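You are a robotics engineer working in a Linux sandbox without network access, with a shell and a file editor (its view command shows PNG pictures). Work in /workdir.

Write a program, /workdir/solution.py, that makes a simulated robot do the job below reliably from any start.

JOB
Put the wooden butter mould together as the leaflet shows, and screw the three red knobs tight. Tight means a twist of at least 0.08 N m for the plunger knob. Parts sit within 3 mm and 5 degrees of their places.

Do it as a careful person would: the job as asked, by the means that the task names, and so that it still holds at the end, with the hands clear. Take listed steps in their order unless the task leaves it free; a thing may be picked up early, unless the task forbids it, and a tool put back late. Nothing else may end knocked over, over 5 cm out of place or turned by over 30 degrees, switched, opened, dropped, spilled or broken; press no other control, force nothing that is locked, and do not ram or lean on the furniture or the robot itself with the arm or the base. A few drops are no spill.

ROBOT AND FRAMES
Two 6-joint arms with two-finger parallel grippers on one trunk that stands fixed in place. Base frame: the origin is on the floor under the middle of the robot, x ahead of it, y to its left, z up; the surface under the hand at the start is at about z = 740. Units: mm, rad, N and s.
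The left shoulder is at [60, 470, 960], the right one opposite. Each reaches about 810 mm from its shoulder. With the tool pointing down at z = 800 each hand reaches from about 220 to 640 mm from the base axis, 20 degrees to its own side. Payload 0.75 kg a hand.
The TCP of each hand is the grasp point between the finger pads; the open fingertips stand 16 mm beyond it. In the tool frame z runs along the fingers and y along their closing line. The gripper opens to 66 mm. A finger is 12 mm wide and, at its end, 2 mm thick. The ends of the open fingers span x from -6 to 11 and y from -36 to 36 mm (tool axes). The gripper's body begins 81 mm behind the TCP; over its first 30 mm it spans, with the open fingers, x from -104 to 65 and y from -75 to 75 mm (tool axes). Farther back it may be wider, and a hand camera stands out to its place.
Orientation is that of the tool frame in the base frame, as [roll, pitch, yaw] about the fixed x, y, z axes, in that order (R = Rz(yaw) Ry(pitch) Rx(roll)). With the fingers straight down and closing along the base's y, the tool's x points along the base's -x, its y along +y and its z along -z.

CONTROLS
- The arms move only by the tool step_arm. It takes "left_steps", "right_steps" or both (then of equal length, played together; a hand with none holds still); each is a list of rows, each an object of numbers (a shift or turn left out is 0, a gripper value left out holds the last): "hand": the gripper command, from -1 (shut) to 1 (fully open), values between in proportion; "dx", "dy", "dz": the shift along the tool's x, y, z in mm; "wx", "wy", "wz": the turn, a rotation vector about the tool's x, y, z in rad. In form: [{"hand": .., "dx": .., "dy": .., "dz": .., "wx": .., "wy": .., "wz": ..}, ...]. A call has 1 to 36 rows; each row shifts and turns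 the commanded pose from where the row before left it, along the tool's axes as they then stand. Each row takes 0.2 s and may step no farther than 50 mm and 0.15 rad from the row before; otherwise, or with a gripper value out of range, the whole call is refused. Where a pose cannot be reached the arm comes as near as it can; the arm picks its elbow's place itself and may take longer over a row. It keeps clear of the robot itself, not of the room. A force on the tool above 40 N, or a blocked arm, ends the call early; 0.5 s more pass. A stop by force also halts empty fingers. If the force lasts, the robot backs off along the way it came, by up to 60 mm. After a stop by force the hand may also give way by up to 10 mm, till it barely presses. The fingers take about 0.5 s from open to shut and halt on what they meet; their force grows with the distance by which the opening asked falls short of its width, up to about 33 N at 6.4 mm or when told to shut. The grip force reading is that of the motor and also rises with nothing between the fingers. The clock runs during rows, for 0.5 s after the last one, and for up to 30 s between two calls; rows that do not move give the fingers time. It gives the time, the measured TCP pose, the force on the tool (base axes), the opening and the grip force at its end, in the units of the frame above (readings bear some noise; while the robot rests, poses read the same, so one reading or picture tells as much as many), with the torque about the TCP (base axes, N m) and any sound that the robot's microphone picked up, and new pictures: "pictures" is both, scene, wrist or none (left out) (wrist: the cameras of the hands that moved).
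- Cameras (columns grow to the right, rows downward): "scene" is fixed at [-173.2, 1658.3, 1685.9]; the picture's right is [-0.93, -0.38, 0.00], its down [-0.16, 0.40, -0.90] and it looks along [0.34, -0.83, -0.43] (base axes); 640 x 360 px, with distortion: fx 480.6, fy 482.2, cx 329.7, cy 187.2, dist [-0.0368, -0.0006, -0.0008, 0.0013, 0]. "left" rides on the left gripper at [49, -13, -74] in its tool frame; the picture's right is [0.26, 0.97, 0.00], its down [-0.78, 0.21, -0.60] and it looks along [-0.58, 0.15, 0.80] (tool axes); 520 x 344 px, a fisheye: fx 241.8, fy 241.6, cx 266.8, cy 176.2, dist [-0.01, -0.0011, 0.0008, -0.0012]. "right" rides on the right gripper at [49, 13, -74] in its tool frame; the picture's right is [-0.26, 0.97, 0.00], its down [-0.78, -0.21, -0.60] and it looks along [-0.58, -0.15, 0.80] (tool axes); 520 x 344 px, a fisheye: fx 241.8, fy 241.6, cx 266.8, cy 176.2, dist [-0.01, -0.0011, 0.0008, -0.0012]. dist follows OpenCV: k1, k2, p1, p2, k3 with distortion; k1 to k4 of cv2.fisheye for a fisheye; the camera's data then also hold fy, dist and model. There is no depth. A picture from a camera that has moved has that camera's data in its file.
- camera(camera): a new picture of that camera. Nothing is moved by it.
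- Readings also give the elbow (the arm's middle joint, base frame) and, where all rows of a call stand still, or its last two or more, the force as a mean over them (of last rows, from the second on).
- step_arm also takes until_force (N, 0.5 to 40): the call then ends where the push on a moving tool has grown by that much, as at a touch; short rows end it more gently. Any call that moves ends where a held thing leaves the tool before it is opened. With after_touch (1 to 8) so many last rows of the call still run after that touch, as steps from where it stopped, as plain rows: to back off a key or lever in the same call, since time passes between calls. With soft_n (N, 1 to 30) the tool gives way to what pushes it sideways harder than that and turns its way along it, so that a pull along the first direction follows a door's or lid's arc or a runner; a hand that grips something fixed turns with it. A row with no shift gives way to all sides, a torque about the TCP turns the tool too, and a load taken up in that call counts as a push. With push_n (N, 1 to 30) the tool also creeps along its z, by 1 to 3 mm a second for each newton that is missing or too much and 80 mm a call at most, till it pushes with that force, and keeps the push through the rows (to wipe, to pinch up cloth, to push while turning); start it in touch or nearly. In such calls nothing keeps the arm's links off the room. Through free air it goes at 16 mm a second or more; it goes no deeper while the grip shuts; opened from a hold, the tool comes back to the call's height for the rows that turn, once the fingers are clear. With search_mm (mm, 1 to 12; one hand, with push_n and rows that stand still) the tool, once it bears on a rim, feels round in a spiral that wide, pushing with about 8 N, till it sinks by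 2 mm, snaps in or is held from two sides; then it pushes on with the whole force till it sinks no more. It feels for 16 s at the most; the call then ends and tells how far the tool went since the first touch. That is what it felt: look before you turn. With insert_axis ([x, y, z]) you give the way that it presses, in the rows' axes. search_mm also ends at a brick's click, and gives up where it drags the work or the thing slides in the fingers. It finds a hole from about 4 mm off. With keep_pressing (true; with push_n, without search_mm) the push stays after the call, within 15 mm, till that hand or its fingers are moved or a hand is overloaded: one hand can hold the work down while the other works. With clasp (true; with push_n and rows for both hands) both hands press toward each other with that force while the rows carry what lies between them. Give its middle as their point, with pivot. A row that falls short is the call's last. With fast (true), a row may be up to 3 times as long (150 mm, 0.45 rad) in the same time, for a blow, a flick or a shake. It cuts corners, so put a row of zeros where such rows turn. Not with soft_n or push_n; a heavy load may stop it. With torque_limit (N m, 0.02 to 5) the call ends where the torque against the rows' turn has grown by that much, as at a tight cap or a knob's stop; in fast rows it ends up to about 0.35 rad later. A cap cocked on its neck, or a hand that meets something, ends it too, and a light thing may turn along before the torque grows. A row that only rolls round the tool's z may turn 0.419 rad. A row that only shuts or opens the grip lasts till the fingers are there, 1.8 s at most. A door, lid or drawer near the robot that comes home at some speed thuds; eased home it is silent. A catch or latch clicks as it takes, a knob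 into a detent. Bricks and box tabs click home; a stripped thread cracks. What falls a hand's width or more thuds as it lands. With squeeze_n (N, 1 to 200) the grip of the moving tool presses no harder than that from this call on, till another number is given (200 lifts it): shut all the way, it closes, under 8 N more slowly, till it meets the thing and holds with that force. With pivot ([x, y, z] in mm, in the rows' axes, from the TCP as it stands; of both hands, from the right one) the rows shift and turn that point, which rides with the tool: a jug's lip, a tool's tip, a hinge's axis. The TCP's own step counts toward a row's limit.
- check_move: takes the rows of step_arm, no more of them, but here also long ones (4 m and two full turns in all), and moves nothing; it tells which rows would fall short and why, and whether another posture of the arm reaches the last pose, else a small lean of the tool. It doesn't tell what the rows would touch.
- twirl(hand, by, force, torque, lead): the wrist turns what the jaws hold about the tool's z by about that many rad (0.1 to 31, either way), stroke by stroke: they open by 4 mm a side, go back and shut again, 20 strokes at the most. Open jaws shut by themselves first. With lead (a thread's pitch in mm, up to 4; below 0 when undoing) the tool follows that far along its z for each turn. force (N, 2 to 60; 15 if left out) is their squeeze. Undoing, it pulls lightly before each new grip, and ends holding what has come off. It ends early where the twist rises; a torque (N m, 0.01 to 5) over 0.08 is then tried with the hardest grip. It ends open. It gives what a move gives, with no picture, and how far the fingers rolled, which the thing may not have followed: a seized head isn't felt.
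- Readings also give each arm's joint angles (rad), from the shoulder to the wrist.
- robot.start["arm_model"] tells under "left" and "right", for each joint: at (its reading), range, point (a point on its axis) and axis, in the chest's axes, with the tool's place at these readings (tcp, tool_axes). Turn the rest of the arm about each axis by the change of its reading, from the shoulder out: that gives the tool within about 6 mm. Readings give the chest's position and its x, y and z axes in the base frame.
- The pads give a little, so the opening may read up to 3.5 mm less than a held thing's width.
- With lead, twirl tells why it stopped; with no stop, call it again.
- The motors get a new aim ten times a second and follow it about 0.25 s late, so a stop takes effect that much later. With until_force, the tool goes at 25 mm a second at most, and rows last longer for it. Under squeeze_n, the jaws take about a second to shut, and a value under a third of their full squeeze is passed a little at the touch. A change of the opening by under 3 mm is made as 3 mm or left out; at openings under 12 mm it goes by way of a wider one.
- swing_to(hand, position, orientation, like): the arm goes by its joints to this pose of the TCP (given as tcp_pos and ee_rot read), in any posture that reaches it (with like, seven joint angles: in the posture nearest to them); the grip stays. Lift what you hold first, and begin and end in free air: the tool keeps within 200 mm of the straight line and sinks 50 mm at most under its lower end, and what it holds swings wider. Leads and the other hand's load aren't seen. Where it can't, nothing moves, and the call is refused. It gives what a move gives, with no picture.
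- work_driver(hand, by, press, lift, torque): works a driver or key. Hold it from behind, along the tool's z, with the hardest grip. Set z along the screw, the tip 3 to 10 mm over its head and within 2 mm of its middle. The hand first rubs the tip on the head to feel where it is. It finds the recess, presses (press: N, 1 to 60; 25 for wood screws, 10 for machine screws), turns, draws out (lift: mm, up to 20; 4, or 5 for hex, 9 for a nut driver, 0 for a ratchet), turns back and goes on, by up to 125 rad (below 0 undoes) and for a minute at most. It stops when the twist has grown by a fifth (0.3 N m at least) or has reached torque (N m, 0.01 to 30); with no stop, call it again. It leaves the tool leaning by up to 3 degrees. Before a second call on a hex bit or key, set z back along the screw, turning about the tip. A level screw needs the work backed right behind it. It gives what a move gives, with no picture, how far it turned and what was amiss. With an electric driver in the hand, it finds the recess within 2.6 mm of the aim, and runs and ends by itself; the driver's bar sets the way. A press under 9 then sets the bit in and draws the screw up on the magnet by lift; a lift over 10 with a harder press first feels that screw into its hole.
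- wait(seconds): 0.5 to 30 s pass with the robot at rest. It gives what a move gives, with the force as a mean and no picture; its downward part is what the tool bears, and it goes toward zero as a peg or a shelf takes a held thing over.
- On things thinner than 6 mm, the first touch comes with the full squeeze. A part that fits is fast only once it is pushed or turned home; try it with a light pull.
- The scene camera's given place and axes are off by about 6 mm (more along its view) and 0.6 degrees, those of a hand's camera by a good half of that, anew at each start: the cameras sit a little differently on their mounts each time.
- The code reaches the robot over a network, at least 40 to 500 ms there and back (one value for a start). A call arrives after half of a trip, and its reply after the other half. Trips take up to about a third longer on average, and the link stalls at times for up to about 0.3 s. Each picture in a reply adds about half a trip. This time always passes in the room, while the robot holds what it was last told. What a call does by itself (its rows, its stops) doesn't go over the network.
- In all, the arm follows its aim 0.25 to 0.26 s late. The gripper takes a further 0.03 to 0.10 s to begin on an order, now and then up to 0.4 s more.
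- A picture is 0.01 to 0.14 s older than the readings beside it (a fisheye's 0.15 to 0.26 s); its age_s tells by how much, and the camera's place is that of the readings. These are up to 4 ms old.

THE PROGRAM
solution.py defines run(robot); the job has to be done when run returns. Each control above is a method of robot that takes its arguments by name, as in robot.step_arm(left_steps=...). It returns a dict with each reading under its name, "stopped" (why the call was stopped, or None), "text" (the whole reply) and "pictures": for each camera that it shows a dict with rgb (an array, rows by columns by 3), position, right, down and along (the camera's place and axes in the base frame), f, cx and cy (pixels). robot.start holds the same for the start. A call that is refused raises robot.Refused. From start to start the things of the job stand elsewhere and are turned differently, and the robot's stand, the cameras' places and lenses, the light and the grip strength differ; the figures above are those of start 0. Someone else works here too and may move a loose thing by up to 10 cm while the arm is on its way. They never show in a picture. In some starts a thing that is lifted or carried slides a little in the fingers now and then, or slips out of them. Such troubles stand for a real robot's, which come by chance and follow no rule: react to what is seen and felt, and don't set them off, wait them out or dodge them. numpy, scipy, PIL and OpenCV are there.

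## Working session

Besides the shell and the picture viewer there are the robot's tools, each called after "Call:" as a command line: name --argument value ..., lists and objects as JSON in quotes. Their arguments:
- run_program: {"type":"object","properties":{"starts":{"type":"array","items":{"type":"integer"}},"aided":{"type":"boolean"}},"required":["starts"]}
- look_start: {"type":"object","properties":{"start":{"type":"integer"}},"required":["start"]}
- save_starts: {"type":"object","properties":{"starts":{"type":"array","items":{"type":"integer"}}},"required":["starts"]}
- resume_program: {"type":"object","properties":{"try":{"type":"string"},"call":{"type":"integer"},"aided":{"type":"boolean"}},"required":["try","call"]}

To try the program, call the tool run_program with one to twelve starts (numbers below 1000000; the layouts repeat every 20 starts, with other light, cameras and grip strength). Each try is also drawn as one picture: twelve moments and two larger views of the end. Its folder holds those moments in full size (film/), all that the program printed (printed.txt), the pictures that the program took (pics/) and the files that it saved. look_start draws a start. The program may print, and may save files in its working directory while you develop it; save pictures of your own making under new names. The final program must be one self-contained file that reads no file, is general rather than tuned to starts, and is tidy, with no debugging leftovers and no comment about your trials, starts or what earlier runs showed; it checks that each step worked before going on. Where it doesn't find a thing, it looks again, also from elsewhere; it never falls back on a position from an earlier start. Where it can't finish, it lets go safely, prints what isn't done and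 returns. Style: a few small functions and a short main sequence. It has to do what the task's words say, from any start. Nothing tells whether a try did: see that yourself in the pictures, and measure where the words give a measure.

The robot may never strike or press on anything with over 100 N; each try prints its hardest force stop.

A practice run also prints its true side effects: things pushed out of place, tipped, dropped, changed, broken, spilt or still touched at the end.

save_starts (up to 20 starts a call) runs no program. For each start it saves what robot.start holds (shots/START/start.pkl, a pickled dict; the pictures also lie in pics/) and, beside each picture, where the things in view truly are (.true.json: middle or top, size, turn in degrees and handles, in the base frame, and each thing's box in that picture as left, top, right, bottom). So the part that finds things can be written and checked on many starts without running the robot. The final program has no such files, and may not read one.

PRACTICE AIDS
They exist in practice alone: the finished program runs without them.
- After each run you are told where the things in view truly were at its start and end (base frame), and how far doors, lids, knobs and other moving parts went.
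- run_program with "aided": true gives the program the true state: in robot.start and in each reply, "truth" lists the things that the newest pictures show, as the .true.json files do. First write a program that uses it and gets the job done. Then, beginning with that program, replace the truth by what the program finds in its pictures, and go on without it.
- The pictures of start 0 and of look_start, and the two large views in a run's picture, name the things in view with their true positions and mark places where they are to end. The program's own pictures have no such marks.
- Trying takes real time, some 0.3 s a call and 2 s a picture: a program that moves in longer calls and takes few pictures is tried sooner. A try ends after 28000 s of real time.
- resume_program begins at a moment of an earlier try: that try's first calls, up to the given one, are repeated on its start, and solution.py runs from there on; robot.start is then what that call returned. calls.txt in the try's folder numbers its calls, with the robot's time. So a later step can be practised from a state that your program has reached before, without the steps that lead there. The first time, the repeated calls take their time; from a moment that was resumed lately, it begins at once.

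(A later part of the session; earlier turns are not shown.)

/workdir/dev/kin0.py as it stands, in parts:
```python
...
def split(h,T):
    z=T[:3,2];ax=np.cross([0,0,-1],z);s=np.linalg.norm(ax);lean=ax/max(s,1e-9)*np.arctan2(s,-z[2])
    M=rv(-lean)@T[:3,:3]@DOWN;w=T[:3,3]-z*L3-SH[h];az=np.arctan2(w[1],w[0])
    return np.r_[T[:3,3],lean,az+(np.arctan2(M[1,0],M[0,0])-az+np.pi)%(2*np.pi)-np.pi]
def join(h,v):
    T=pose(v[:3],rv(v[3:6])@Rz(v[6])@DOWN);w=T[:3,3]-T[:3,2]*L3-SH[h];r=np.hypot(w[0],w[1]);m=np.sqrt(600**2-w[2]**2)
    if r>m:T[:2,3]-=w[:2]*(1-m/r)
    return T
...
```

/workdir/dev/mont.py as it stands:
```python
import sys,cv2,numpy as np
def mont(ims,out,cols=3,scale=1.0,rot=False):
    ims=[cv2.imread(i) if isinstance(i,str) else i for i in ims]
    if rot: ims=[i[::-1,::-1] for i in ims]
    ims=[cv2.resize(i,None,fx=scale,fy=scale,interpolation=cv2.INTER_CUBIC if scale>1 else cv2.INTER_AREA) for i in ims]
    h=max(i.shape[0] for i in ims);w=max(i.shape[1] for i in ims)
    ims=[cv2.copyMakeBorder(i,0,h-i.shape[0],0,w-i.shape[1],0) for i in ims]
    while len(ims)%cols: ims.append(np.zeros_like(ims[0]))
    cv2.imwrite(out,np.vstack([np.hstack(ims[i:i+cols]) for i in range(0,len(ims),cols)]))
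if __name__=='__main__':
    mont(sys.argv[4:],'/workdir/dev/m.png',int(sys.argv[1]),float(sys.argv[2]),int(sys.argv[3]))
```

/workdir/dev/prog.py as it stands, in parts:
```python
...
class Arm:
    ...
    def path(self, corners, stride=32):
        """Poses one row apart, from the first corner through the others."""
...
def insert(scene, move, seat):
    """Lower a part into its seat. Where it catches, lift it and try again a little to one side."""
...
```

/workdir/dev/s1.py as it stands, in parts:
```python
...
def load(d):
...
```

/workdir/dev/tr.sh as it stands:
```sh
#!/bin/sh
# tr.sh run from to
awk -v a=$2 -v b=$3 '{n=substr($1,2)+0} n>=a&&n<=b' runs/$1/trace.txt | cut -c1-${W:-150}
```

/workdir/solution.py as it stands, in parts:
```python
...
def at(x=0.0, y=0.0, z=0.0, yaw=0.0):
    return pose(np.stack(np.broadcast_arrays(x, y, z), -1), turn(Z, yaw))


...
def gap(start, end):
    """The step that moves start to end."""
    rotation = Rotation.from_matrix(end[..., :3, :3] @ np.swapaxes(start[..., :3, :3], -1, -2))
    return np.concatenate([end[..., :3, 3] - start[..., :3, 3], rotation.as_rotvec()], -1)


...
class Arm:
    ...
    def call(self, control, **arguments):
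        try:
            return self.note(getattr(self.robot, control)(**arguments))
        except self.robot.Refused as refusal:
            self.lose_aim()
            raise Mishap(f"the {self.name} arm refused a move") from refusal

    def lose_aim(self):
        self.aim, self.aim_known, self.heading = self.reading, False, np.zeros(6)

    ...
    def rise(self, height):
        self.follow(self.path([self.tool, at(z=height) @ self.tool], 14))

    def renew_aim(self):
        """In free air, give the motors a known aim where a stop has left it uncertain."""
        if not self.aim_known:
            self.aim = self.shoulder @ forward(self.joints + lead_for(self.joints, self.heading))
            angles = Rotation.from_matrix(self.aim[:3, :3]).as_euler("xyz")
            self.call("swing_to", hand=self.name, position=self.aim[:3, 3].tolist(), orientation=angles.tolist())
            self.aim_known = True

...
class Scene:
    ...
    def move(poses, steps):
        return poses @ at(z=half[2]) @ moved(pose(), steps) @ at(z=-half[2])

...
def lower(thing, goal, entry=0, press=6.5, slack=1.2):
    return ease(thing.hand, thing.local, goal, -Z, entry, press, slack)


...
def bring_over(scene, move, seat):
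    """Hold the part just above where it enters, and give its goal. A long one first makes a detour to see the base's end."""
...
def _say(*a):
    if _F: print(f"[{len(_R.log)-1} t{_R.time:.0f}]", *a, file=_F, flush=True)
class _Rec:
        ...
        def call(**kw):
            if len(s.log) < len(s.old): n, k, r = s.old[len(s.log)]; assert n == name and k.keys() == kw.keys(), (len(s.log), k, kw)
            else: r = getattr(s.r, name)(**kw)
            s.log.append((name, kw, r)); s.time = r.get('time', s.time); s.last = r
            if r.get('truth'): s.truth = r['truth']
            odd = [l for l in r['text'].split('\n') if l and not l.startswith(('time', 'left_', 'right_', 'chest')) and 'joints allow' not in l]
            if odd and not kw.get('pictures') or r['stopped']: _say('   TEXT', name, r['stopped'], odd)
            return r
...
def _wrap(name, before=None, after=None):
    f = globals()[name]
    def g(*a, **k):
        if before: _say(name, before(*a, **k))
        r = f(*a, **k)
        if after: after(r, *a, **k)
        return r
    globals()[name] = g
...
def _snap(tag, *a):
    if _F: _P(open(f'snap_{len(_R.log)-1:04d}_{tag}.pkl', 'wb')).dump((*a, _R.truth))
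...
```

```bash
cd /workdir; cat > dev/q1.py <<'EOF'
import pickle,sys,numpy as np
np.set_printoptions(precision=2,suppress=True,linewidth=220)
L=pickle.load(open(f'/workdir/runs/{sys.argv[1]}/log.pkl','rb'))
h=sys.argv[2]
for i in range(int(sys.argv[3]),int(sys.argv[4])+1):
    n,k,r=L[i]
    rows=k.get(h+'_steps',[])
    d=f"{len(rows)}x{ {a:round(b,2) for a,b in rows[0].items()} }" if rows and len(rows[0])<3 else n
    T=[(t['name'].split()[-1],*np.round(t['centre'],1),round(t['yaw'])) for t in r.get('truth',[]) if any(x in t['name'] for x in sys.argv[5].split(','))] if len(sys.argv)>5 else ''
    print(i,d,np.array(r[h+'_tcp_pos']),np.array(r[h+'_ft_force']),r[h+'_ft_torque'][2],r[h+'_opening'],r[h+'_joint angles'][-1],*[' '.join(map(str,t)) for t in T])
EOF
python3 dev/q1.py 021_start27 left 972 1000 base; python3 dev/q1.py 021_start27 right 596 634 base
```

```text
972 step_arm [280.6  53.4 894.2] [-3.5  7.3 -1. ] -0.02 47.9 0.005 base 280.0 -12.0 751.0 -93
973 1x{'dz': 0.0} [281.   52.6 893.9] [-3.   8.7 -0.1] -0.01 47.9 0.005 base 280.0 -12.0 751.0 -93
974 step_arm [278.1  58.2 882. ] [ 1.1 -1.1  2.7] 0.02 47.9 0.003 base 280.0 -12.0 751.0 -93
975 step_arm [281.3  48.8 878.6] [-0.3 -0.5  2. ] -0.03 47.9 0.0 base 280.0 -12.0 751.0 -93
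976 step_arm [282.8  49.  876.3] [-0.6 -0.3  2.3] 0.0 47.9 -0.003 base 280.0 -12.0 751.0 -93
977 step_arm [285.   47.7 869. ] [-0.1 -1.5  3. ] -0.01 47.9 -0.005 base 280.0 -12.0 751.0 -93
978 step_arm [284.4  49.5 865.8] [-0.2  0.9  1.8] 0.0 47.9 -0.012 base 280.0 -12.0 751.0 -93
979 step_arm [283.9  50.  864.8] [0.4 0.9 2.5] -0.01 47.9 -0.005 base 280.0 -12.0 751.0 -93
980 step_arm [283.1  49.3 864.4] [-0.4  3.5  0.7] -0.04 47.9 0.0 base 280.0 -12.0 751.0 -93
981 step_arm [283.8  48.2 864.5] [ 1.5 -0.4  2.1] 0.03 47.9 0.0 base 280.0 -12.0 751.0 -93
982 step_arm [285.   48.6 863.4] [-0.9  3.6  1.9] 0.04 47.9 0.005 base 280.0 -12.0 751.0 -93
983 step_arm [283.9  48.3 863.5] [ 0.7 -1.4  3.3] 0.0 47.9 0.009 base 280.0 -12.0 751.0 -93
984 step_arm [282.2  48.2 863.1] [-0.8  1.4  1.1] 0.01 47.9 -0.002 base 280.0 -12.0 751.0 -93
985 step_arm [282.5  48.4 862.4] [-3.1  4.6  1. ] -0.01 47.9 -0.005 base 280.0 -12.0 751.0 -93
986 step_arm [283.3  49.1 862.2] [-2.1  3.7  0.6] -0.02 47.9 -0.009 base 280.0 -12.0 751.0 -93
987 step_arm [283.5  49.1 861.2] [-0.6  1.9  2. ] 0.0 47.9 -0.003 base 280.0 -12.0 751.0 -93
988 step_arm [284.   48.1 861.1] [-0.3  1.1  2.2] 0.02 47.9 -0.002 base 280.0 -12.0 751.0 -93
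989 step_arm [284.6  47.6 860.4] [ 0.  -1.6  2. ] -0.01 47.9 -0.002 base 280.0 -12.0 751.0 -93
990 step_arm [285.7  49.7 857.3] [-0.4  1.1  1.5] 0.01 47.9 0.009 base 280.0 -12.0 751.0 -93
991 10x{'wz': -0.28} [285.3  49.8 855.5] [-0.3  0.3  1.7] -0.02 47.9 2.838 base 274.0 -11.0 751.0 -90
992 2x{'hand': -1.0} [281.4  48.3 855.1] [-3.5  0.2  3. ] 0.05 28.1 2.85 base 274.0 -11.0 751.0 -90
993 20x{'wz': 0.29} [280.4  47.5 855.3] [-2.6 -0.9  2.1] 0.02 26.5 -2.838 base 274.0 -11.0 751.0 -90
994 2x{'hand': 0.45} [283.9  49.7 855.5] [-1.5  1.7  0.8] 0.05 48.3 -2.847 base 274.0 -11.0 751.0 -90
995 19x{'wz': -0.3} [287.5  54.1 855.6] [-1.2  7.9 11.1] -0.4 48.5 2.819 base 269.0 -53.0 751.0 -86
996 2x{'hand': -1.0} [275.7  50.7 855.4] [-6.3  5.3 15.3] -0.1 0.0 2.84 base 269.0 -53.0 751.0 -86
997 2x{'hand': 1.0} [295.6  56.5 856.3] [2.8 9.6 5.9] -0.05 64.5 2.847 base 269.0 -53.0 751.0 -86
998 step_arm [293.1  59.3 893.1] [ 1.  -0.5 -5. ] -0.01 65.5 2.857 base 269.0 -53.0 751.0 -86
999 2x{'hand': 0.45} [292.6  57.8 895.7] [ 2.8 -6.8 -1.5] 0.06 48.1 2.861 base 269.0 -53.0 751.0 -86
1000 step_arm [289.1  60.7 909.2] [ 0.5 -0.7 -4.1] 0.01 48.1 2.871 base 269.0 -53.0 751.0 -86
596 step_arm [279.8 -77.9 887.1] [0.9 1.6 3.7] 0.07 48.1 0.03 base 280.0 -12.0 751.0 -93
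597 step_arm [279.9 -77.5 880.1] [0.1 0.7 3.7] -0.01 48.1 0.028 base 280.0 -12.0 751.0 -93
598 step_arm [279.7 -78.8 872.7] [1.1 1.4 3. ] 0.02 48.1 0.033 base 280.0 -12.0 751.0 -93
599 step_arm [280.  -78.4 869.1] [0.4 0.3 2.8] -0.04 48.1 0.033 base 280.0 -12.0 751.0 -93
600 step_arm [280.1 -77.7 868.3] [0.4 1.6 3.7] -0.01 48.1 0.031 base 280.0 -12.0 751.0 -93
601 step_arm [280.2 -77.9 867.5] [0.1 1.9 3.5] 0.01 48.1 0.031 base 280.0 -12.0 751.0 -93
602 step_arm [280.7 -78.3 864.7] [-0.2  1.7  3.9] 0.01 48.1 0.03 base 280.0 -12.0 751.0 -93
603 step_arm [280.5 -78.9 861.3] [-0.4 -1.7  2.2] -0.01 48.1 0.03 base 280.0 -12.0 751.0 -93
604 step_arm [280.5 -79.3 860.1] [-0.7 -2.1  2.7] 0.02 48.1 0.03 base 280.0 -12.0 751.0 -93
605 10x{'wz': -0.29} [279.9 -77.4 859.3] [-1.9 -2.5  1.8] -0.01 48.1 -2.834 base 280.0 -12.0 751.0 -93
606 2x{'hand': -1.0} [280.1 -77.5 859.3] [-1.7 -1.   1.1] 0.0 28.6 -2.845 base 280.0 -12.0 751.0 -93
607 19x{'wz': 0.3} [279.8 -78.6 858.6] [0.1 2.  2. ] 0.03 28.3 2.836 base 280.0 -12.0 751.0 -93
608 2x{'hand': 0.45} [280.2 -78.7 858.6] [-1.6 -2.2  0.9] 0.0 48.3 2.848 base 280.0 -12.0 751.0 -93
609 19x{'wz': -0.3} [279.3 -77.9 858.6] [-2.3 -2.2  2.1] 0.0 48.3 -2.834 base 280.0 -12.0 751.0 -93
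610 2x{'hand': -1.0} [279.4 -78.2 858.6] [-1.5 -2.8  0.5] -0.03 27.3 -2.845 base 280.0 -12.0 751.0 -93
611 19x{'wz': 0.3} [279.5 -78.8 857.8] [-0.3  1.2  1.5] 0.0 27.3 2.838 base 280.0 -12.0 751.0 -93
612 2x{'hand': 0.45} [279.4 -78.7 857.8] [0.6 1.3 2. ] 0.04 48.3 2.843 base 280.0 -12.0 751.0 -93
613 19x{'wz': -0.3} [279.  -78.9 858.1] [-1.3  0.2  2. ] 0.03 48.3 -2.834 base 280.0 -12.0 751.0 -93
614 2x{'hand': -1.0} [279.5 -79.2 858.1] [-2.4 -3.4  0.5] 0.02 27.5 -2.845 base 280.0 -12.0 751.0 -93
615 19x{'wz': 0.3} [279.7 -79.4 857.6] [-1.8 -1.1  1.3] 0.06 27.5 2.833 base 280.0 -12.0 751.0 -93
616 2x{'hand': 0.45} [280.  -78.4 857.6] [1.2 1.4 1.5] 0.03 47.5 2.84 base 280.0 -12.0 751.0 -93
617 19x{'wz': -0.3} [279.6 -78.2 857.7] [1.4 1.9 2.5] 0.0 47.5 -2.833 base 280.0 -12.0 751.0 -93
618 2x{'hand': -1.0} [279.5 -78.2 857.7] [-0.1  1.3  1.4] 0.05 28.8 -2.841 base 280.0 -12.0 751.0 -93
619 19x{'wz': 0.3} [280.  -79.2 857.1] [-1.7 -3.9 -0.4] 0.03 27.9 2.836 base 280.0 -12.0 751.0 -93
620 2x{'hand': 0.45} [279.8 -79.  857.1] [-3.1 -6.5  0.5] 0.06 48.1 2.845 base 280.0 -12.0 751.0 -93
621 19x{'wz': -0.3} [279.9 -78.7 857.5] [-0.7 -1.   1.2] -0.07 48.1 -2.836 base 280.0 -12.0 751.0 -93
622 2x{'hand': -1.0} [279.7 -78.9 857.5] [-1.1 -0.9  0.9] 0.06 29.4 -2.85 base 280.0 -12.0 751.0 -93
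623 20x{'wz': 0.29} [279.7 -79.3 857.1] [-0.1 -0.4  1.4] 0.02 29.0 2.841 base 280.0 -12.0 751.0 -93
624 2x{'hand': 0.45} [279.5 -79.2 857.1] [-0.2 -2.1  0.7] 0.05 48.1 2.848 base 280.0 -12.0 751.0 -93
625 19x{'wz': -0.3} [278.8 -78.5 857.1] [-0.7 -0.1  1.8] 0.02 48.1 -2.834 base 280.0 -12.0 751.0 -93
626 2x{'hand': -1.0} [278.9 -78.6 857.1] [-0.3  0.5  0.7] 0.01 29.4 -2.845 base 280.0 -12.0 751.0 -93
627 19x{'wz': 0.3} [279.4 -79.8 856.5] [-1.4 -1.8  0.7] 0.08 29.4 2.838 base 280.0 -12.0 751.0 -93
628 2x{'hand': 0.45} [279.8 -79.  856.4] [-0.6 -1.6  1.1] 0.02 48.3 2.848 base 280.0 -12.0 751.0 -93
629 19x{'wz': -0.3} [278.8 -79.3 856.9] [-3.  -6.1  0.4] -0.05 48.3 -2.834 base 280.0 -12.0 751.0 -93
630 2x{'hand': -1.0} [279.2 -79.  856.9] [-3.6 -4.3  0.2] 0.02 29.6 -2.845 base 280.0 -12.0 751.0 -93
631 19x{'wz': 0.3} [282.2 -80.5 857.1] [ 0.7 -2.6 -0.1] -0.2 29.4 -1.632 base 280.0 -12.0 751.0 -93
632 2x{'hand': 0.45} [282.7 -79.5 857.8] [2.8 2.3 1.2] 0.04 46.8 -1.648 base 280.0 -12.0 751.0 -93
633 6x{'wz': 0.26} [280.  -79.1 857. ] [-0.7 -1.4 -0.1] 0.05 48.1 -0.115 base 280.0 -12.0 751.0 -93
634 1x{'wz': 0.12} [279.9 -79.  857. ] [ 0.1 -0.6 -0.1] 0.01 48.1 0.002 base 280.0 -12.0 751.0 -93
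```

```bash
cd /workdir; diff solution.py runs/021_start27/solution.py && echo same; dev/tr.sh 021_start27 720 734; python3 dev/q1.py 021_start27 right 720 733 knob,plunger | sed -E 's/step_arm//' | cut -c1-330; python3 -c "
import pickle
L=pickle.load(open('runs/021_start27/log.pkl','rb'));print([t for t in L[720][2]['truth'] if 'knob' in t['name']][0])"
```

```text
same
[720 t920]   look right []
[720 t920]      m knob True [0.64 0.86 3.56] [ 1.06  0.56 -1.19 -1.37  1.84 -0.13]
[720 t920]      m base True [0.73 0.63 0.75] [-0.11  0.17  0.   -0.    0.   -0.12]
[720 t920]      m side True [0.75 0.98 1.67] [-1.19 -0.5   0.    0.   -0.    0.11]
[720 t920]      m side True [0.76 0.6  0.28] [ 0.02 -0.48 -0.   -0.   -0.    0.14]
[720 t920]      m divider True [0.66 0.93 0.68] [-0.21 -0.72  0.   -0.    0.   -0.3 ]
[720 t920]      m divider True [0.75 0.95 1.39] [-0.79 -0.89  0.   -0.   -0.    0.08]
[720 t920]      m end True [0.72 0.88 0.73] [-0.84  0.22  0.    0.    0.    0.1 ]
[720 t920]      m yoke True [0.71 0.98 1.81] [-0.05 -0.79  0.   -0.    0.    0.33]
[720 t920]      m plunger False [0.34 0.5  0.76] [-0. -0. -0. -0.  0.  0.]
[720 t920]      m plunger False [0.68 0.25 0.78] [ 0.  0.  0. -0. -0.  0.]
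[721 t922]        l [-1.14 -0.21 22.08 -1.44  1.03 -0.08] Fz 4.2 lead [ 4. -7.  5. -8. -5.  4.]
[722 t923]        l [ 0.85 -0.56 16.21 -1.48  0.49 -0.01] Fz 4.0 lead [ 5. -9.  5. -5. -7.  6.]
[723 t924]        l [-0.06  0.22 15.31 -1.37  0.44  0.11] Fz 2.9 lead [ 1. -9.  3.  5. -5.  3.]
[724 t925]        l [-2.72  1.16 12.95 -1.19  1.17  0.16] Fz 1.0 lead [ -3. -12.   8.   1. -11.   2.]
[725 t926]        l [-1.08  1.12 11.24 -1.24  0.76  0.2 ] Fz 0.9 lead [ -4. -14.   8.  -3.  -9.   2.]
[726 t926]        l [-0.04  0.66 11.25 -1.25  0.76  0.2 ] Fz 1.8 lead [ -3. -14.  10.  -6. -10.   4.]
[727 t927]        l [ 0.76  0.33 11.27 -1.33  0.55 -0.  ] Fz 5.2 lead [ -2. -14.  12.  -6. -12.   2.]
[728 t928]        l [ 0.44  0.7  11.26 -1.23  0.63 -0.01] Fz 3.0 lead [ -5. -14.  13.   1. -11.  -1.]
[729 t929]        l [ 0.59  1.04 10.66 -1.13  0.59 -0.01] Fz 10.3 lead [ -4. -14.  13.  -1.  -7.   1.]
[729 t929]   BLOCKED 10.7 in 9 Fz 10.3 [ 0.59  1.04 10.66 -1.13  0.59 -0.01]
[730 t931] release knob
[734 t936]   look right ['knob']
[734 t936]      m base True [0.66 0.98 3.34] [-0.82  0.96  0.   -0.    0.    0.17]
[734 t936]      m side True [0.73 0.93 0.7 ] [-0.31  0.63 -0.    0.    0.   -0.19]
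[734 t936]      m side True [0.72 0.99 1.81] [ 0.86  0.63  0.    0.   -0.   -0.06]
[734 t936]      m divider True [0.72 0.97 0.29] [ 0.08 -0.44  0.    0.   -0.   -0.06]
[734 t936]      m divider True [0.72 0.97 0.11] [ 0.05 -0.06  0.    0.    0.   -0.06]
[734 t936]      m end True [0.73 0.97 0.49] [-0.08 -0.66  0.    0.    0.    0.07]
[734 t936]      m end True [0.71 0.98 0.08] [ 0.18  0.14  0.   -0.   -0.   -0.05]
[734 t936]      m yoke True [0.7  0.97 3.39] [ 0.73 -0.81  0.    0.    0.   -0.09]
[734 t936]      m plunger False [0.23 0.6  0.03] [ 0.  0.  0. -0. -0. -0.]
[734 t936]      m plunger False [0.68 0.21 0.7 ] [-0. -0.  0. -0. -0. -0.]
[734 t936]      m knob True [0.67 0.98 1.04] [ 0.26 -0.33 -3.91 -0.    0.    0.  ]
[734 t936]      m knob False [0.23 0.03 4.37] [ 0.  0.  0. -0.  0.  0.]
[734 t936] locate knob
720 1x{'dz': 0.0} [287.7  43.6 886.9] [ -4.8 -11.8  -0.5] -0.01 30.9 0.187 plunger 280.0 -13.0 808.0 -3 plunger 277.0 -74.0 808.0 -6 plunger 282.0 49.0 808.0 -92 knob 663.0 -277.0 753.0 -9 knob 284.0 49.0 878.0 -117 knob 277.0 -74.0 855.0 56
721  [287.5  44.3 884.8] [0.6 2.2 4.2] 0.03 30.9 0.206 plunger 280.0 -13.0 808.0 -3 plunger 277.0 -74.0 808.0 -6 plunger 282.0 49.0 808.0 -92 knob 663.0 -277.0 753.0 -9 knob 284.0 50.0 876.0 -117 knob 277.0 -74.0 855.0 56
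722  [289.2  44.2 879.7] [1.9 2.5 4. ] 0.08 30.9 0.206 plunger 280.0 -13.0 808.0 -3 plunger 277.0 -74.0 808.0 -6 plunger 282.0 49.0 808.0 -92 knob 663.0 -277.0 753.0 -9 knob 285.0 50.0 871.0 -117 knob 277.0 -74.0 855.0 56
723  [288.8  44.9 877.8] [1.7 3.3 2.9] 0.0 30.9 0.206 plunger 280.0 -13.0 808.0 -3 plunger 277.0 -74.0 808.0 -6 plunger 282.0 49.0 808.0 -92 knob 663.0 -277.0 753.0 -9 knob 285.0 51.0 869.0 -117 knob 277.0 -74.0 855.0 56
724  [286.8  45.4 874.9] [-2.2 -3.8  1. ] -0.02 30.9 0.204 plunger 280.0 -13.0 808.0 -3 plunger 277.0 -74.0 808.0 -6 plunger 282.0 49.0 808.0 -92 knob 663.0 -277.0 753.0 -9 knob 283.0 51.0 866.0 -117 knob 277.0 -74.0 855.0 56
725  [288.1  45.8 874.4] [-3.1 -6.6  0.9] -0.01 30.9 0.204 plunger 280.0 -13.0 808.0 -3 plunger 277.0 -74.0 808.0 -6 plunger 282.0 49.0 808.0 -92 knob 663.0 -277.0 753.0 -9 knob 284.0 51.0 866.0 -117 knob 277.0 -74.0 855.0 56
726  [288.3  45.7 874.1] [-4.8 -9.4  1.8] -0.01 30.9 0.202 plunger 280.0 -13.0 808.0 -3 plunger 277.0 -74.0 808.0 -6 plunger 283.0 48.0 808.0 -92 knob 663.0 -277.0 753.0 -9 knob 285.0 51.0 865.0 -117 knob 277.0 -74.0 855.0 56
727  [289.   45.4 873.9] [-1.6 -0.5  5.2] -0.02 30.9 0.206 plunger 280.0 -13.0 808.0 -3 plunger 277.0 -74.0 808.0 -6 plunger 283.0 48.0 808.0 -92 knob 663.0 -277.0 753.0 -9 knob 285.0 51.0 865.0 -117 knob 277.0 -74.0 855.0 56
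728  [289.   45.6 873.8] [-0.3 -0.7  3. ] 0.0 30.9 0.206 plunger 280.0 -13.0 808.0 -3 plunger 277.0 -74.0 808.0 -6 plunger 283.0 49.0 808.0 -92 knob 663.0 -277.0 753.0 -9 knob 285.0 51.0 865.0 -117 knob 277.0 -74.0 855.0 56
729  [289.1  46.  873.4] [ 3.9 11.8 10.3] 0.03 30.9 0.206 plunger 280.0 -13.0 808.0 -3 plunger 277.0 -74.0 808.0 -6 plunger 283.0 49.0 807.0 -92 knob 663.0 -277.0 753.0 -9 knob 285.0 52.0 865.0 -117 knob 277.0 -74.0 855.0 56
730 9x{'wz': 0.29} [291.2  42.6 871.9] [ 3.5  7.7 13.3] 0.0 29.0 2.84 plunger 280.0 -10.0 808.0 -3 plunger 277.0 -72.0 808.0 -5 plunger 284.0 52.0 809.0 -93 knob 663.0 -277.0 753.0 -9 knob 287.0 46.0 866.0 106 knob 278.0 -70.0 856.0 57
731 2x{'hand': 0.45} [291.3  43.3 871. ] [-2.5 -6.9  0.7] -0.01 47.9 2.85 plunger 280.0 -11.0 808.0 -3 plunger 277.0 -73.0 808.0 -5 plunger 283.0 50.0 808.0 -93 knob 663.0 -277.0 753.0 -9 knob 470.0 -74.0 765.0 -130 knob 277.0 -73.0 855.0 57
732  [291.2  42.  906.3] [ 0.  -0.2 -3.5] 0.04 47.9 2.85 plunger 280.0 -11.0 808.0 -3 plunger 277.0 -73.0 808.0 -5 plunger 283.0 50.0 808.0 -93 knob 663.0 -277.0 753.0 -9 knob 592.0 -20.0 755.0 -146 knob 277.0 -73.0 855.0 57
733 2x{'hand': 1.0} [291.2  42.5 907.2] [ 0.2 -1.3 -5.1] -0.04 65.9 2.847 plunger 280.0 -11.0 808.0 -3 plunger 277.0 -73.0 808.0 -5 plunger 283.0 50.0 808.0 -93 knob 663.0 -277.0 753.0 -9 knob 592.0 -20.0 755.0 -146 knob 277.0 -73.0 855.0 57
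{'name': 'plunger knob', 'centre': [663.0, -277.0, 753.0], 'size': [32.0, 32.0, 26.0], 'yaw': -9.0, 'tilt': 0, 'foot_top_z': [740.0, 766.0]}
```

```bash
cd /workdir; cp solution.py dev/sol021.py; echo "021_start27 720" > dev/replay.txt; cat > dev/x1.py <<'EOF'

_st = start_thread
def _tr(tag, r=None):
    r = _R.last; arm = _ARM
    _say('X', tag, np.array(r[arm.name + '_tcp_pos']), np.array(r[arm.name + '_ft_force']), arm.opening, [(t['name'].split()[-1], t['centre'], t['tilt']) for t in r['truth'] if ('knob' in t['name'] or 'plunger' in t['name']) and abs(t['centre'][1] - 50) < 20 or 'yoke' in t['name']])
def start_thread(scene, move, seat):
    global _ARM
    if len(_R.log) < 700: return _st(scene, move, seat)
    arm = _ARM = move.arm; knob = move.thing
    goal = bring_over(scene, move, seat)
    true = at(-1.5, -2) @ goal
    for k, off in enumerate([(2.2, 2.2), (-3, 0), (0, -3), (3, 0), (0, 3.5), (0, 0)]):
        try:
            s = lower(knob, at(*off) @ true, seat.entry, 5.5, 1.0); _tr(f'touch {off} {s:.1f}')
            r = arm.call('step_arm', **{arm.name + '_steps': [{'dz': 0.0}] * 3}, push_n=8, search_mm=5); arm.lose_aim()
            _tr(f'searched {gap(goal, knob.pose)[:3]}')
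            arm.rise(10); _tr('rose'); arm.renew_aim(); _tr('renewed')
            if any('butter plunger' in t['name'] and t['centre'][2] > 811 for t in _R.last['truth']): break
        except Mishap as m: _say('MISHAP', m)
    raise SystemError
EOF
cat dev/sol021.py dev/x1.py > solution.py
```

```text
(no output)
```

Call:
resume_program --try "021_start27" --call 720 --aided true

```text
start 27: the program ran to its end; ended at 1057 s after 43 calls; force stops 0; side effects: mould knob2 is still touched; picture: runs/022_start27/film.png
truly, at the start (base frame, mm): mould base middle [396.0, 61.0, 751.0], turned -91.0 degrees; mould side middle [413.0, 386.0, 776.0], turned -89.0 degrees; mould side middle [455.0, 387.0, 776.0], turned -89.0 degrees; mould divider middle [428.0, -168.0, 772.0], turned -101.0 degrees; mould divider middle [472.0, -176.0, 772.0], turned -101.0 degrees; mould end middle [515.0, -184.0, 788.0], turned -101.0 degrees; mould end middle [558.0, -192.0, 788.0], turned -101.0 degrees; butter plunger middle [733.0, 487.0, 785.0], turned 16.0 degrees; butter plunger middle [533.0, 354.0, 785.0], turned -90.0 degrees; butter plunger middle [607.0, 423.0, 785.0], turned -44.0 degrees; mould yoke middle [564.0, 178.0, 746.0], turned -79.0 degrees; plunger knob middle [663.0, -277.0, 753.0], turned -9.0 degrees; plunger knob middle [532.0, -302.0, 753.0], turned -96.0 degrees; plunger knob middle [367.0, -211.0, 753.0], turned 3.0 degrees; short draining rack middle [493.0, -180.0, 750.0], turned -101.0 degrees; long draining rack middle [434.0, 386.0, 750.0], turned -89.0 degrees
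truly, at the end (base frame, mm): mould base middle [280.0, -12.0, 751.0], turned -93.0 degrees; mould side middle [311.0, -14.0, 784.0], turned -93.0 degrees; mould side middle [249.0, -11.0, 784.0], turned -93.0 degrees; mould divider middle [278.0, -43.0, 788.0], turned 177.0 degrees; mould divider middle [282.0, 19.0, 788.0], turned 177.0 degrees; mould end middle [275.0, -105.0, 803.0], turned -3.0 degrees; mould end middle [284.0, 81.0, 803.0], turned -3.0 degrees; butter plunger middle [280.0, -12.0, 808.0], turned -3.0 degrees; butter plunger middle [277.0, -73.0, 808.0], turned -3.0 degrees; butter plunger middle [282.0, 51.0, 808.0], turned -93.0 degrees; mould yoke middle [279.0, -11.0, 832.0], turned -93.0 degrees; plunger knob middle [663.0, -277.0, 753.0], turned -9.0 degrees; plunger knob middle [273.0, 44.0, 877.0], turned -102.0 degrees; plunger knob middle [277.0, -73.0, 855.0], turned 59.0 degrees; long draining rack middle [432.0, 386.0, 750.0], turned -89.0 degrees; short draining rack middle [492.0, -182.0, 750.0], turned -101.0 degrees
```

```bash
cd /workdir; W=420 dev/tr.sh 022_start27 721 800 | grep -v '  l \['
```

```text
[724 t953]   BLOCKED 10.9 in 4 Fz 10.0 [-1.07  1.37 10.88 -0.91  0.81 -0.03]
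[724 t953] X touch (2.2, 2.2) 10.9 [288.5  46.2 873.5] [ 4.2 10.  10. ] 30.9 [('plunger', [282.0, 49.0, 808.0], 0), ('yoke', [280.0, -13.0, 832.0], 0), ('knob', [285.0, 52.0, 865.0], 2)]
[725 t956]    TEXT step_arm stopped in row 3 (right hand): it sank and bears again, or is held from two sides; the commanded pose is now the measured one ['the right tool went since the first touch: [0.6, 0.1, -8.5]', 'stopped in row 3 (right hand): it sank and bears again, or is held from two sides; the commanded pose is now the measured one']
[725 t956] X searched [0.08 1.91 2.18] [289.2  46.3 865.1] [3.3 9.  6.5] 29.0 [('plunger', [283.0, 48.0, 808.0], 0), ('yoke', [280.0, -13.0, 832.0], 0), ('knob', [286.0, 53.0, 860.0], 27)]
[726 t957] X rose [290.   47.2 882.8] [ 1.1 -0.9 -4.3] 29.0 [('plunger', [283.0, 48.0, 808.0], 0), ('yoke', [280.0, -13.0, 832.0], 0), ('knob', [287.0, 55.0, 878.0], 26)]
[727 t958] X renewed [290.1  47.7 885.5] [-1.  -0.6 -1.4] 29.0 [('plunger', [283.0, 48.0, 808.0], 0), ('yoke', [280.0, -13.0, 832.0], 0), ('knob', [287.0, 55.0, 880.0], 26)]
[733 t963]   BLOCKED 10.1 in 6 Fz 12.4 [ 0.41  2.23 10.1  -0.9   0.5   0.03]
[733 t963] X touch (-3, 0) 10.1 [283.8  44.8 872.9] [ 4.8 12.8 12.4] 29.0 [('plunger', [283.0, 48.0, 807.0], 0), ('yoke', [280.0, -13.0, 832.0], 0), ('knob', [281.0, 52.0, 867.0], 28)]
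[734 t968]    TEXT step_arm stopped in row 3 (right hand): it sank and bears again, or is held from two sides; the commanded pose is now the measured one ['the right tool went since the first touch: [-1.0, -2.5, -5.1]', 'stopped in row 3 (right hand): it sank and bears again, or is held from two sides; the commanded pose is now the measured one']
[734 t968] X searched [-6.15 -1.73  5.02] [282.8  42.5 867.7] [3.9 9.7 7.4] 28.8 [('plunger', [283.0, 48.0, 808.0], 0), ('yoke', [280.0, -13.0, 832.0], 0), ('knob', [279.0, 48.0, 866.0], 5)]
[735 t969] X rose [283.8  43.8 886.4] [ 1.8  3.6 -3.3] 28.8 [('plunger', [283.0, 48.0, 808.0], 0), ('yoke', [280.0, -13.0, 832.0], 0), ('knob', [279.0, 49.0, 885.0], 4)]
[736 t969] X renewed [283.6  44.2 887.6] [-2.3 -5.  -3.5] 28.8 [('plunger', [283.0, 48.0, 808.0], 0), ('yoke', [280.0, -13.0, 832.0], 0), ('knob', [279.0, 50.0, 885.0], 4)]
[747 t979]   BLOCKED 4.2 in 11 Fz 11.8 [ 0.15  1.67  4.22  0.2   0.05 -0.04]
[747 t979] X touch (0, -3) 4.2 [286.7  41.  867.6] [ 2.1  5.7 11.8] 28.8 [('plunger', [283.0, 49.0, 808.0], 1), ('yoke', [280.0, -13.0, 832.0], 0), ('knob', [282.0, 46.0, 866.0], 3)]
[748 t995]    TEXT step_arm None ['the right tool went since the first touch: [0.4, 1.5, -4.9]']
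[748 t995] X searched [-0.7  -2.03 -1.01] [287.   42.5 862.3] [-5.6 -7.7  8.4] 26.7 [('plunger', [284.0, 51.0, 807.0], 0), ('yoke', [280.0, -11.0, 832.0], 0), ('knob', [282.0, 47.0, 865.0], 3)]
[749 t996] X rose [289.6  39.6 866.5] [-0.8  0.3 -3.1] 26.7 [('plunger', [284.0, 51.0, 808.0], 0), ('yoke', [280.0, -11.0, 832.0], 0), ('knob', [285.0, 44.0, 869.0], 3)]
[750 t997] X renewed [289.7  39.8 867.6] [-0.1  1.  -3.4] 26.7 [('plunger', [284.0, 51.0, 808.0], 0), ('yoke', [280.0, -11.0, 832.0], 0), ('knob', [285.0, 44.0, 870.0], 3)]
[751 t998]   eased -0.6 in 1 Fz 4.5 [ 0.77 -3.   -0.59 -0.5   0.33 -0.07]
[751 t998] X touch (3, 0) -0.6 [290.6  39.6 862.4] [-0.7 -4.3  4.5] 26.7 [('plunger', [284.0, 51.0, 808.0], 0), ('yoke', [280.0, -11.0, 832.0], 0), ('knob', [285.0, 44.0, 865.0], 3)]
[752 t1013]    TEXT step_arm stopped in row 3 (right hand): it sank and bears again, or is held from two sides; the commanded pose is now the measured one ['the right tool went since the first touch: [1.7, 4.1, -5.5]', 'stopped in row 3 (right hand): it sank and bears again, or is held from two sides; the commanded pose is now the measured one']
[752 t1013] X searched [ 4.68  0.37 -5.17] [292.4  44.2 857.3] [4.1 9.6 6.7] 25.4 [('plunger', [285.0, 52.0, 808.0], 0), ('yoke', [281.0, -10.0, 832.0], 0), ('knob', [286.0, 47.0, 865.0], 3)]
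[753 t1014] X rose [293.3  45.7 873.8] [ 0.4 -0.2 -5. ] 25.4 [('plunger', [285.0, 52.0, 808.0], 0), ('yoke', [281.0, -11.0, 832.0], 0), ('knob', [287.0, 49.0, 882.0], 4)]
[754 t1015] X renewed [293.   45.2 875.3] [ 0.6  0.5 -2.4] 25.4 [('plunger', [285.0, 52.0, 808.0], 0), ('yoke', [281.0, -11.0, 832.0], 0), ('knob', [287.0, 48.0, 883.0], 4)]
[757 t1017]   eased 0.1 in 3 Fz 1.5 [-0.26 -2.25  0.12 -0.2  -0.03  0.09]
[757 t1017] X touch (0, 3.5) 0.1 [286.4  43.9 862.7] [-2.5 -4.6  1.5] 25.4 [('plunger', [285.0, 52.0, 808.0], 0), ('yoke', [281.0, -11.0, 832.0], 0), ('knob', [280.0, 47.0, 871.0], 3)]
[758 t1035]    TEXT step_arm None ['the right tool went since the first touch: [-4.4, -1.3, 0.1]']
[758 t1035] X searched [-5.68  1.24 -5.96] [283.2  45.3 857.4] [ -5.  -18.7  10.6] 25.4 [('plunger', [284.0, 52.0, 808.0], 1), ('yoke', [280.0, -9.0, 833.0], 1), ('knob', [277.0, 49.0, 866.0], 4)]
[759 t1036] X rose [277.9  49.7 862.5] [-1.5 -3.1 -3.3] 25.4 [('plunger', [282.0, 52.0, 808.0], 0), ('yoke', [279.0, -11.0, 832.0], 0), ('knob', [272.0, 53.0, 871.0], 5)]
[760 t1037] X renewed [277.9  49.6 862.5] [ 1.1  1.9 -4. ] 25.4 [('plunger', [282.0, 52.0, 808.0], 0), ('yoke', [279.0, -11.0, 832.0], 0), ('knob', [272.0, 53.0, 871.0], 5)]
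[760 t1037]   eased 0.2 in 0 Fz -4.0 [-9.09  7.79  0.25  0.95 -0.49 -0.07]
[760 t1037] X touch (0, 0) 0.2 [277.9  49.6 862.5] [ 1.1  1.9 -4. ] 25.4 [('plunger', [282.0, 52.0, 808.0], 0), ('yoke', [279.0, -11.0, 832.0], 0), ('knob', [272.0, 53.0, 871.0], 5)]
[761 t1055]    TEXT step_arm None ['the right tool went since the first touch: [-0.5, -7.1, 1.1]']
[761 t1055] X searched [-8.23  3.61 -0.63] [279.9  46.1 861.6] [ 5.1 14.2 11.5] 25.4 [('plunger', [282.0, 49.0, 809.0], 4), ('yoke', [279.0, -14.0, 832.0], 0), ('knob', [273.0, 49.0, 870.0], 8)]
[762 t1056] X rose [280.4  41.6 868.1] [ 1.6  7.8 -3. ] 25.4 [('plunger', [282.0, 51.0, 808.0], 0), ('yoke', [279.0, -11.0, 832.0], 0), ('knob', [274.0, 44.0, 877.0], 7)]
[763 t1057] X renewed [280.2  41.3 868.1] [ 2.1  2.9 -2.7] 25.4 [('plunger', [282.0, 51.0, 808.0], 0), ('yoke', [279.0, -11.0, 832.0], 0), ('knob', [273.0, 44.0, 877.0], 7)]
[763 t1057] Traceback (most recent call last):
[763 t1057] cpu 69.995873975
```

```bash
cd /workdir; python3 - <<'EOF'
import cv2,sys
sys.path.insert(0,'dev')
from mont import mont
ims=[cv2.imread(f'runs/021_start27/ov_{n:04d}.jpg')[120:560,200:840] for n in (575,720,880,957)]
mont(ims,'dev/m.png',2,1.2)
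EOF
```

```text
(no output)
```

View /workdir/dev/m.png

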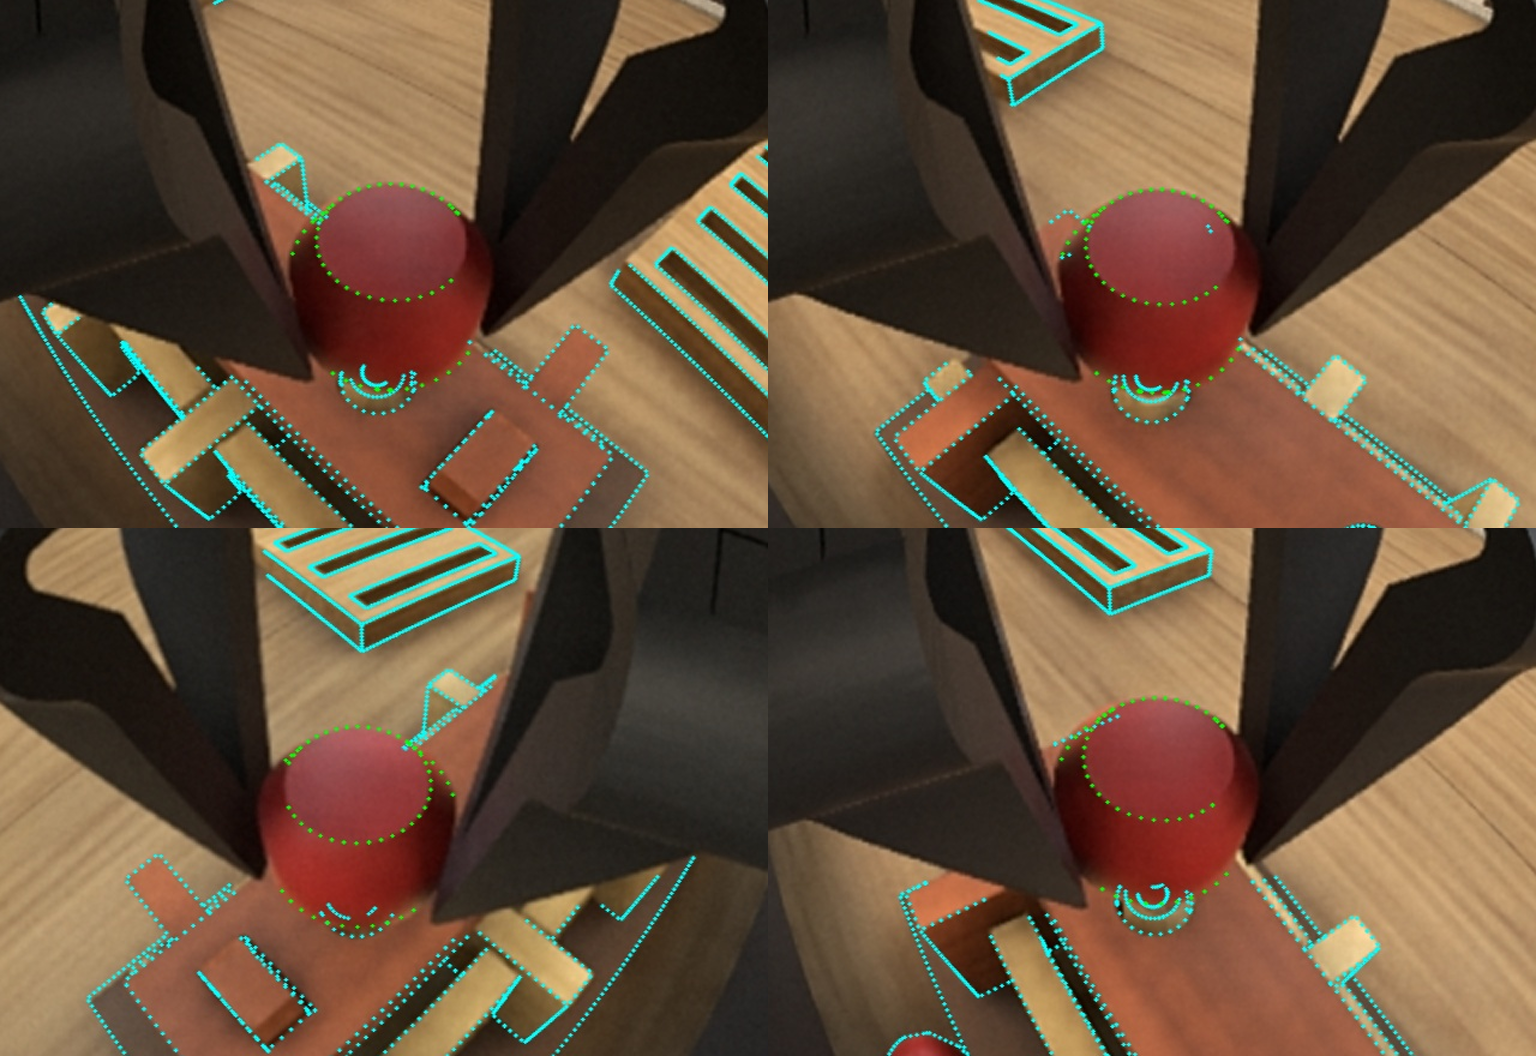

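```bash
cd /workdir; for r in 015_start0 015_start13 015_start4 015_start7 016_start4 016_start7 017_start7 018_start7 019_start7 020_start27 021_start27; do echo $r; awk '/take \(.knob/{k=1;arm=$5} k&&/took/{t=$0} k&&t&&/m knob/{print arm, t, "|", $0; k=0; t=""}' runs/$r/trace.txt | sed -E 's/ +/ /g' | cut -c1-200; done; python3 dev/q1.py 021_start27 right 576 586 knob,plunger | sed -E 's/step_arm//; s/\.0//g' | cut -c1-260;  dev/tr.sh 021_start27 575 583 | sed -E 's/ +/ /g'
```

```text
015_start0
015_start13
015_start4
015_start7
016_start4
016_start7
'right', [602 t783] took 30.2 [ 0. 0. 0.49 -0. 0.33 0. ] | [605 t790] m knob True [0.65 0.97 0.93] [ 0.91 0.23 -0.88 -0.28 1.24 0.13]
017_start7
018_start7
019_start7
'right', [602 t783] took 30.2 [ 0. 0. 0.49 -0. 0.33 0. ] | [605 t790] m knob True [0.65 0.97 0.93] [ 0.91 0.23 -0.88 -0.28 1.24 0.13]
020_start27
021_start27
'right', [572 t714] took 30.9 [-0.15 0. -1.25 -0. 0.22 -0. ] | [575 t720] m knob True [0.67 0.84 1.88] [ 1.52 0.27 -0.98 -0.55 1.66 0.06]
'right', [717 t913] took 30.9 [0.2 0. 0.41 0. 0.15 0. ] | [720 t920] m knob True [0.64 0.86 3.56] [ 1.06 0.56 -1.19 -1.37 1.84 -0.13]
'left', [845 t1181] took 31.1 [ 1.83 -0. -0.55 0. -0.18 -0. ] | [849 t1193] m knob True [0.67 0.97 7.76] [ 1.18 1.37 -0.39 -0.29 2.92 0.68]
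'left', [877 t1224] took 30.9 [-0.55 0. -0.89 -0. 0.14 0. ] | [880 t1230] m knob True [0.61 0.97 0.62] [ 0.22 -0.25 -0.7 0.17 1.17 -0.04]
'right', [921 t1299] took 29.4 [ 0.3 -0. 0.7 -0. -0.6 -0. ] | [925 t1305] m knob True [0.64 0.97 1.51] [-1.5 0.01 -0.93 -0.47 -0.31 0.27]
'right', [954 t1335] took 29.0 [-1.2 0. -0.79 -0. -0.22 0. ] | [957 t1342] m knob True [0.59 0.96 4.12] [-0.41 0.2 -2.61 -0.58 -2.51 -0.03]
576  [278.9 -79.8 881.9] [0.6 1.  2.5] 02 30.9 094 plunger 280 -13 808 -3 plunger 277 -74 808 -3 plunger 284 51 808 -93 knob 663 -277 753 -9 knob 532 -302 753 -96 knob 276 -74 875 60
577  [280.2 -78.8 878.2] [1.4 1.6 2.4] -01 30.9 0.108 plunger 280 -13 808 -3 plunger 277 -74 808 -3 plunger 284 51 808 -93 knob 663 -277 753 -9 knob 532 -302 753 -96 knob 278 -73 872 60
578  [280.6 -78.5 876.5] [0.5 0.9 3.4] 0 30.9 0.108 plunger 280 -13 808 -3 plunger 277 -74 808 -3 plunger 284 51 808 -93 knob 663 -277 753 -9 knob 532 -302 753 -96 knob 278 -73 870 60
579  [280.5 -78.9 874.7] [0.8 2.1 3.4] -04 30.9 0.108 plunger 280 -13 808 -3 plunger 277 -74 808 -3 plunger 284 51 808 -93 knob 663 -277 753 -9 knob 532 -302 753 -96 knob 278 -73 868 60
580  [280.4 -79.1 872.6] [0.3 2.1 3.7] -04 30.9 0.108 plunger 280 -13 808 -3 plunger 277 -74 808 -3 plunger 284 51 808 -93 knob 663 -277 753 -9 knob 532 -302 753 -96 knob 278 -73 866 60
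581  [280.3 -79.2 871.9] [-0.9 -0.9  1.9] -04 30.9 0.108 plunger 280 -13 808 -3 plunger 277 -74 808 -3 plunger 284 51 808 -93 knob 663 -277 753 -9 knob 532 -302 753 -96 knob 278 -73 865 60
582  [280.1 -79.7 870.1] [-2.1 -1.9  1.5] -03 30.9 0.108 plunger 280 -13 808 -3 plunger 278 -74 808 -3 plunger 284 51 808 -93 knob 663 -277 753 -9 knob 532 -302 753 -96 knob 278 -74 863 59
583  [281.6 -77.5 869.9] [-0.4  1.5 13.2] 02 30.9 0.105 plunger 280 -12 808 -3 plunger 279 -73 808 -3 plunger 284 51 808 -93 knob 663 -277 753 -9 knob 532 -302 753 -96 knob 279 -71 863 60
584 10x{'wz': 0.27} [282.2 -78.1 868.4] [-1.3 -1.9  5.7] 01 31.1 2.831 plunger 281 -11 808 -3 plunger 279 -72 808 -5 plunger 284 51 808 -93 knob 663 -277 753 -9 knob 532 -302 753 -96 knob 280 -73 863 -97
585 2x{'hand': 0.45} [282.5 -78.3 868.3] [0.4 0.6 2.9] 0 48.1 2.84 plunger 281 -11 808 -3 plunger 278 -72 808 -5 plunger 284 51 808 -93 knob 663 -277 753 -9 knob 532 -302 753 -96 knob 278 -72 862 -97
586  [282.6 -80.1 906.2] [ 0.6 -0.6 -4.4] 01 48.1 2.843 plunger 281 -11 808 -3 plunger 278 -72 808 -5 plunger 284 51 808 -93 knob 663 -277 753 -9 knob 532 -302 753 -96 knob 278 -72 862 -97
[575 t720] look right []
[575 t720] m knob True [0.67 0.84 1.88] [ 1.52 0.27 -0.98 -0.55 1.66 0.06]
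[575 t720] m base True [0.66 0.91 2.32] [ 0.98 -0.06 -0. -0. 0. -0.25]
[575 t720] m side True [0.72 0.88 1.38] [-0.91 -0.21 0. -0. 0. 0.47]
[575 t720] m side True [0.61 0.6 0.67] [-0.24 0.77 0. -0. 0. 0.17]
[575 t720] m divider True [0.72 0.86 1.47] [-1.19 -0.18 0. 0. -0. 0.11]
[575 t720] m divider True [0.68 0.93 3.48] [-1.7 0.75 0. 0. 0. 0.13]
[575 t720] m end True [0.74 0.97 0.48] [ 0.26 0.09 0. 0. -0. 0.45]
[575 t720] m yoke True [0.71 0.99 1.23] [-0.15 -0.02 0. 0. -0. 0.51]
[575 t720] m plunger False [0.36 0.4 0.12] [ 0. 0. 0. -0. -0. 0.]
[576 t722] l [-2.33 -0.85 21.77 -1.08 0.98 0.46] Fz 2.5 lead [ 4. -5. 4. -7. -8. 8.]
[577 t723] l [-0.56 -0.15 18.03 -0.59 0.09 0.05] Fz 2.4 lead [ 2. -5. -0. -3. -3. 4.]
[578 t724] l [-0.53 -0.08 16.14 -0.59 0.09 0.06] Fz 3.4 lead [ 1. -3. -0. -3. -4. 3.]
[579 t725] l [-0.51 -0.04 14.43 -0.54 0.06 0.06] Fz 3.4 lead [-0. -1. -2. -3. -3. 2.]
[580 t726] l [-0.56 -0.13 12.47 -0.49 0.04 0.07] Fz 3.7 lead [-1. 0. -5. -3. -1. 1.]
[581 t726] l [-0.66 -0.32 11.56 -0.59 0.09 0.07] Fz 1.9 lead [-3. -1. -5. -3. -2. -0.]
[582 t727] l [-0.91 -0.8 9.29 -0.84 0.23 0.07] Fz 1.5 lead [-3. -6. -5. -3. -5. -1.]
[583 t728] l [ 1. 1.61 9.35 -0.09 -0.07 0.08] Fz 13.2 lead [ -6. -6. 3. 3. -10. -6.]
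[583 t728] BLOCKED 9.3 in 8 Fz 13.2 [ 1. 1.61 9.35 -0.09 -0.07 0.08]
```

```bash
cd /workdir; cat > dev/rp.py <<'EOF'
"offline replay: rp.py run func[,func] -> /tmp/rp/<run>/snap_NNNN_<func>.pkl with the call's arguments"
import os,sys,pickle,types
os.environ['OMP_NUM_THREADS']=os.environ['OPENBLAS_NUM_THREADS']='1'
run=sys.argv[1];L=pickle.load(open(f'/workdir/runs/{run}/log.pkl','rb'))
os.makedirs(f'/tmp/rp/{run}',exist_ok=True);os.chdir(f'/tmp/rp/{run}')
m=types.ModuleType('sol');sys.modules['sol']=m;exec(open(f'/workdir/runs/{run}/solution.py').read(),m.__dict__)
class R:
    start=L[0][2];i=0
    class Refused(Exception):pass
    def __getattr__(s,n):
        def f(**k):
            R.i+=1;assert L[R.i][0]==n and L[R.i][1].keys()==k.keys(),(R.i,k,L[R.i][1]);return L[R.i][2]
        return f
for f in sys.argv[2].split(','): m._wrap(f,lambda *a,f=f,**k:m._snap(f,*a))
m._overlay=lambda *a:None
m.run(R());print(R.i,len(L))
EOF
(python3 dev/rp.py 021_start27 check_held,check_standing > /tmp/a.txt 2>&1 &) ; timeout 570 python3 dev/rp.py 021_start913 check_held,check_standing | tail -3; cat /tmp/a.txt | tail -3; ls /tmp/rp/021_start27 | wc -l; tail -3 /tmp/rp/021_start27/trace.txt
```

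```text
839 840
91
[901 t1259]   look left ['knob']
[904 t1265]   look left ['knob']
[904 t1265] identify knob
```

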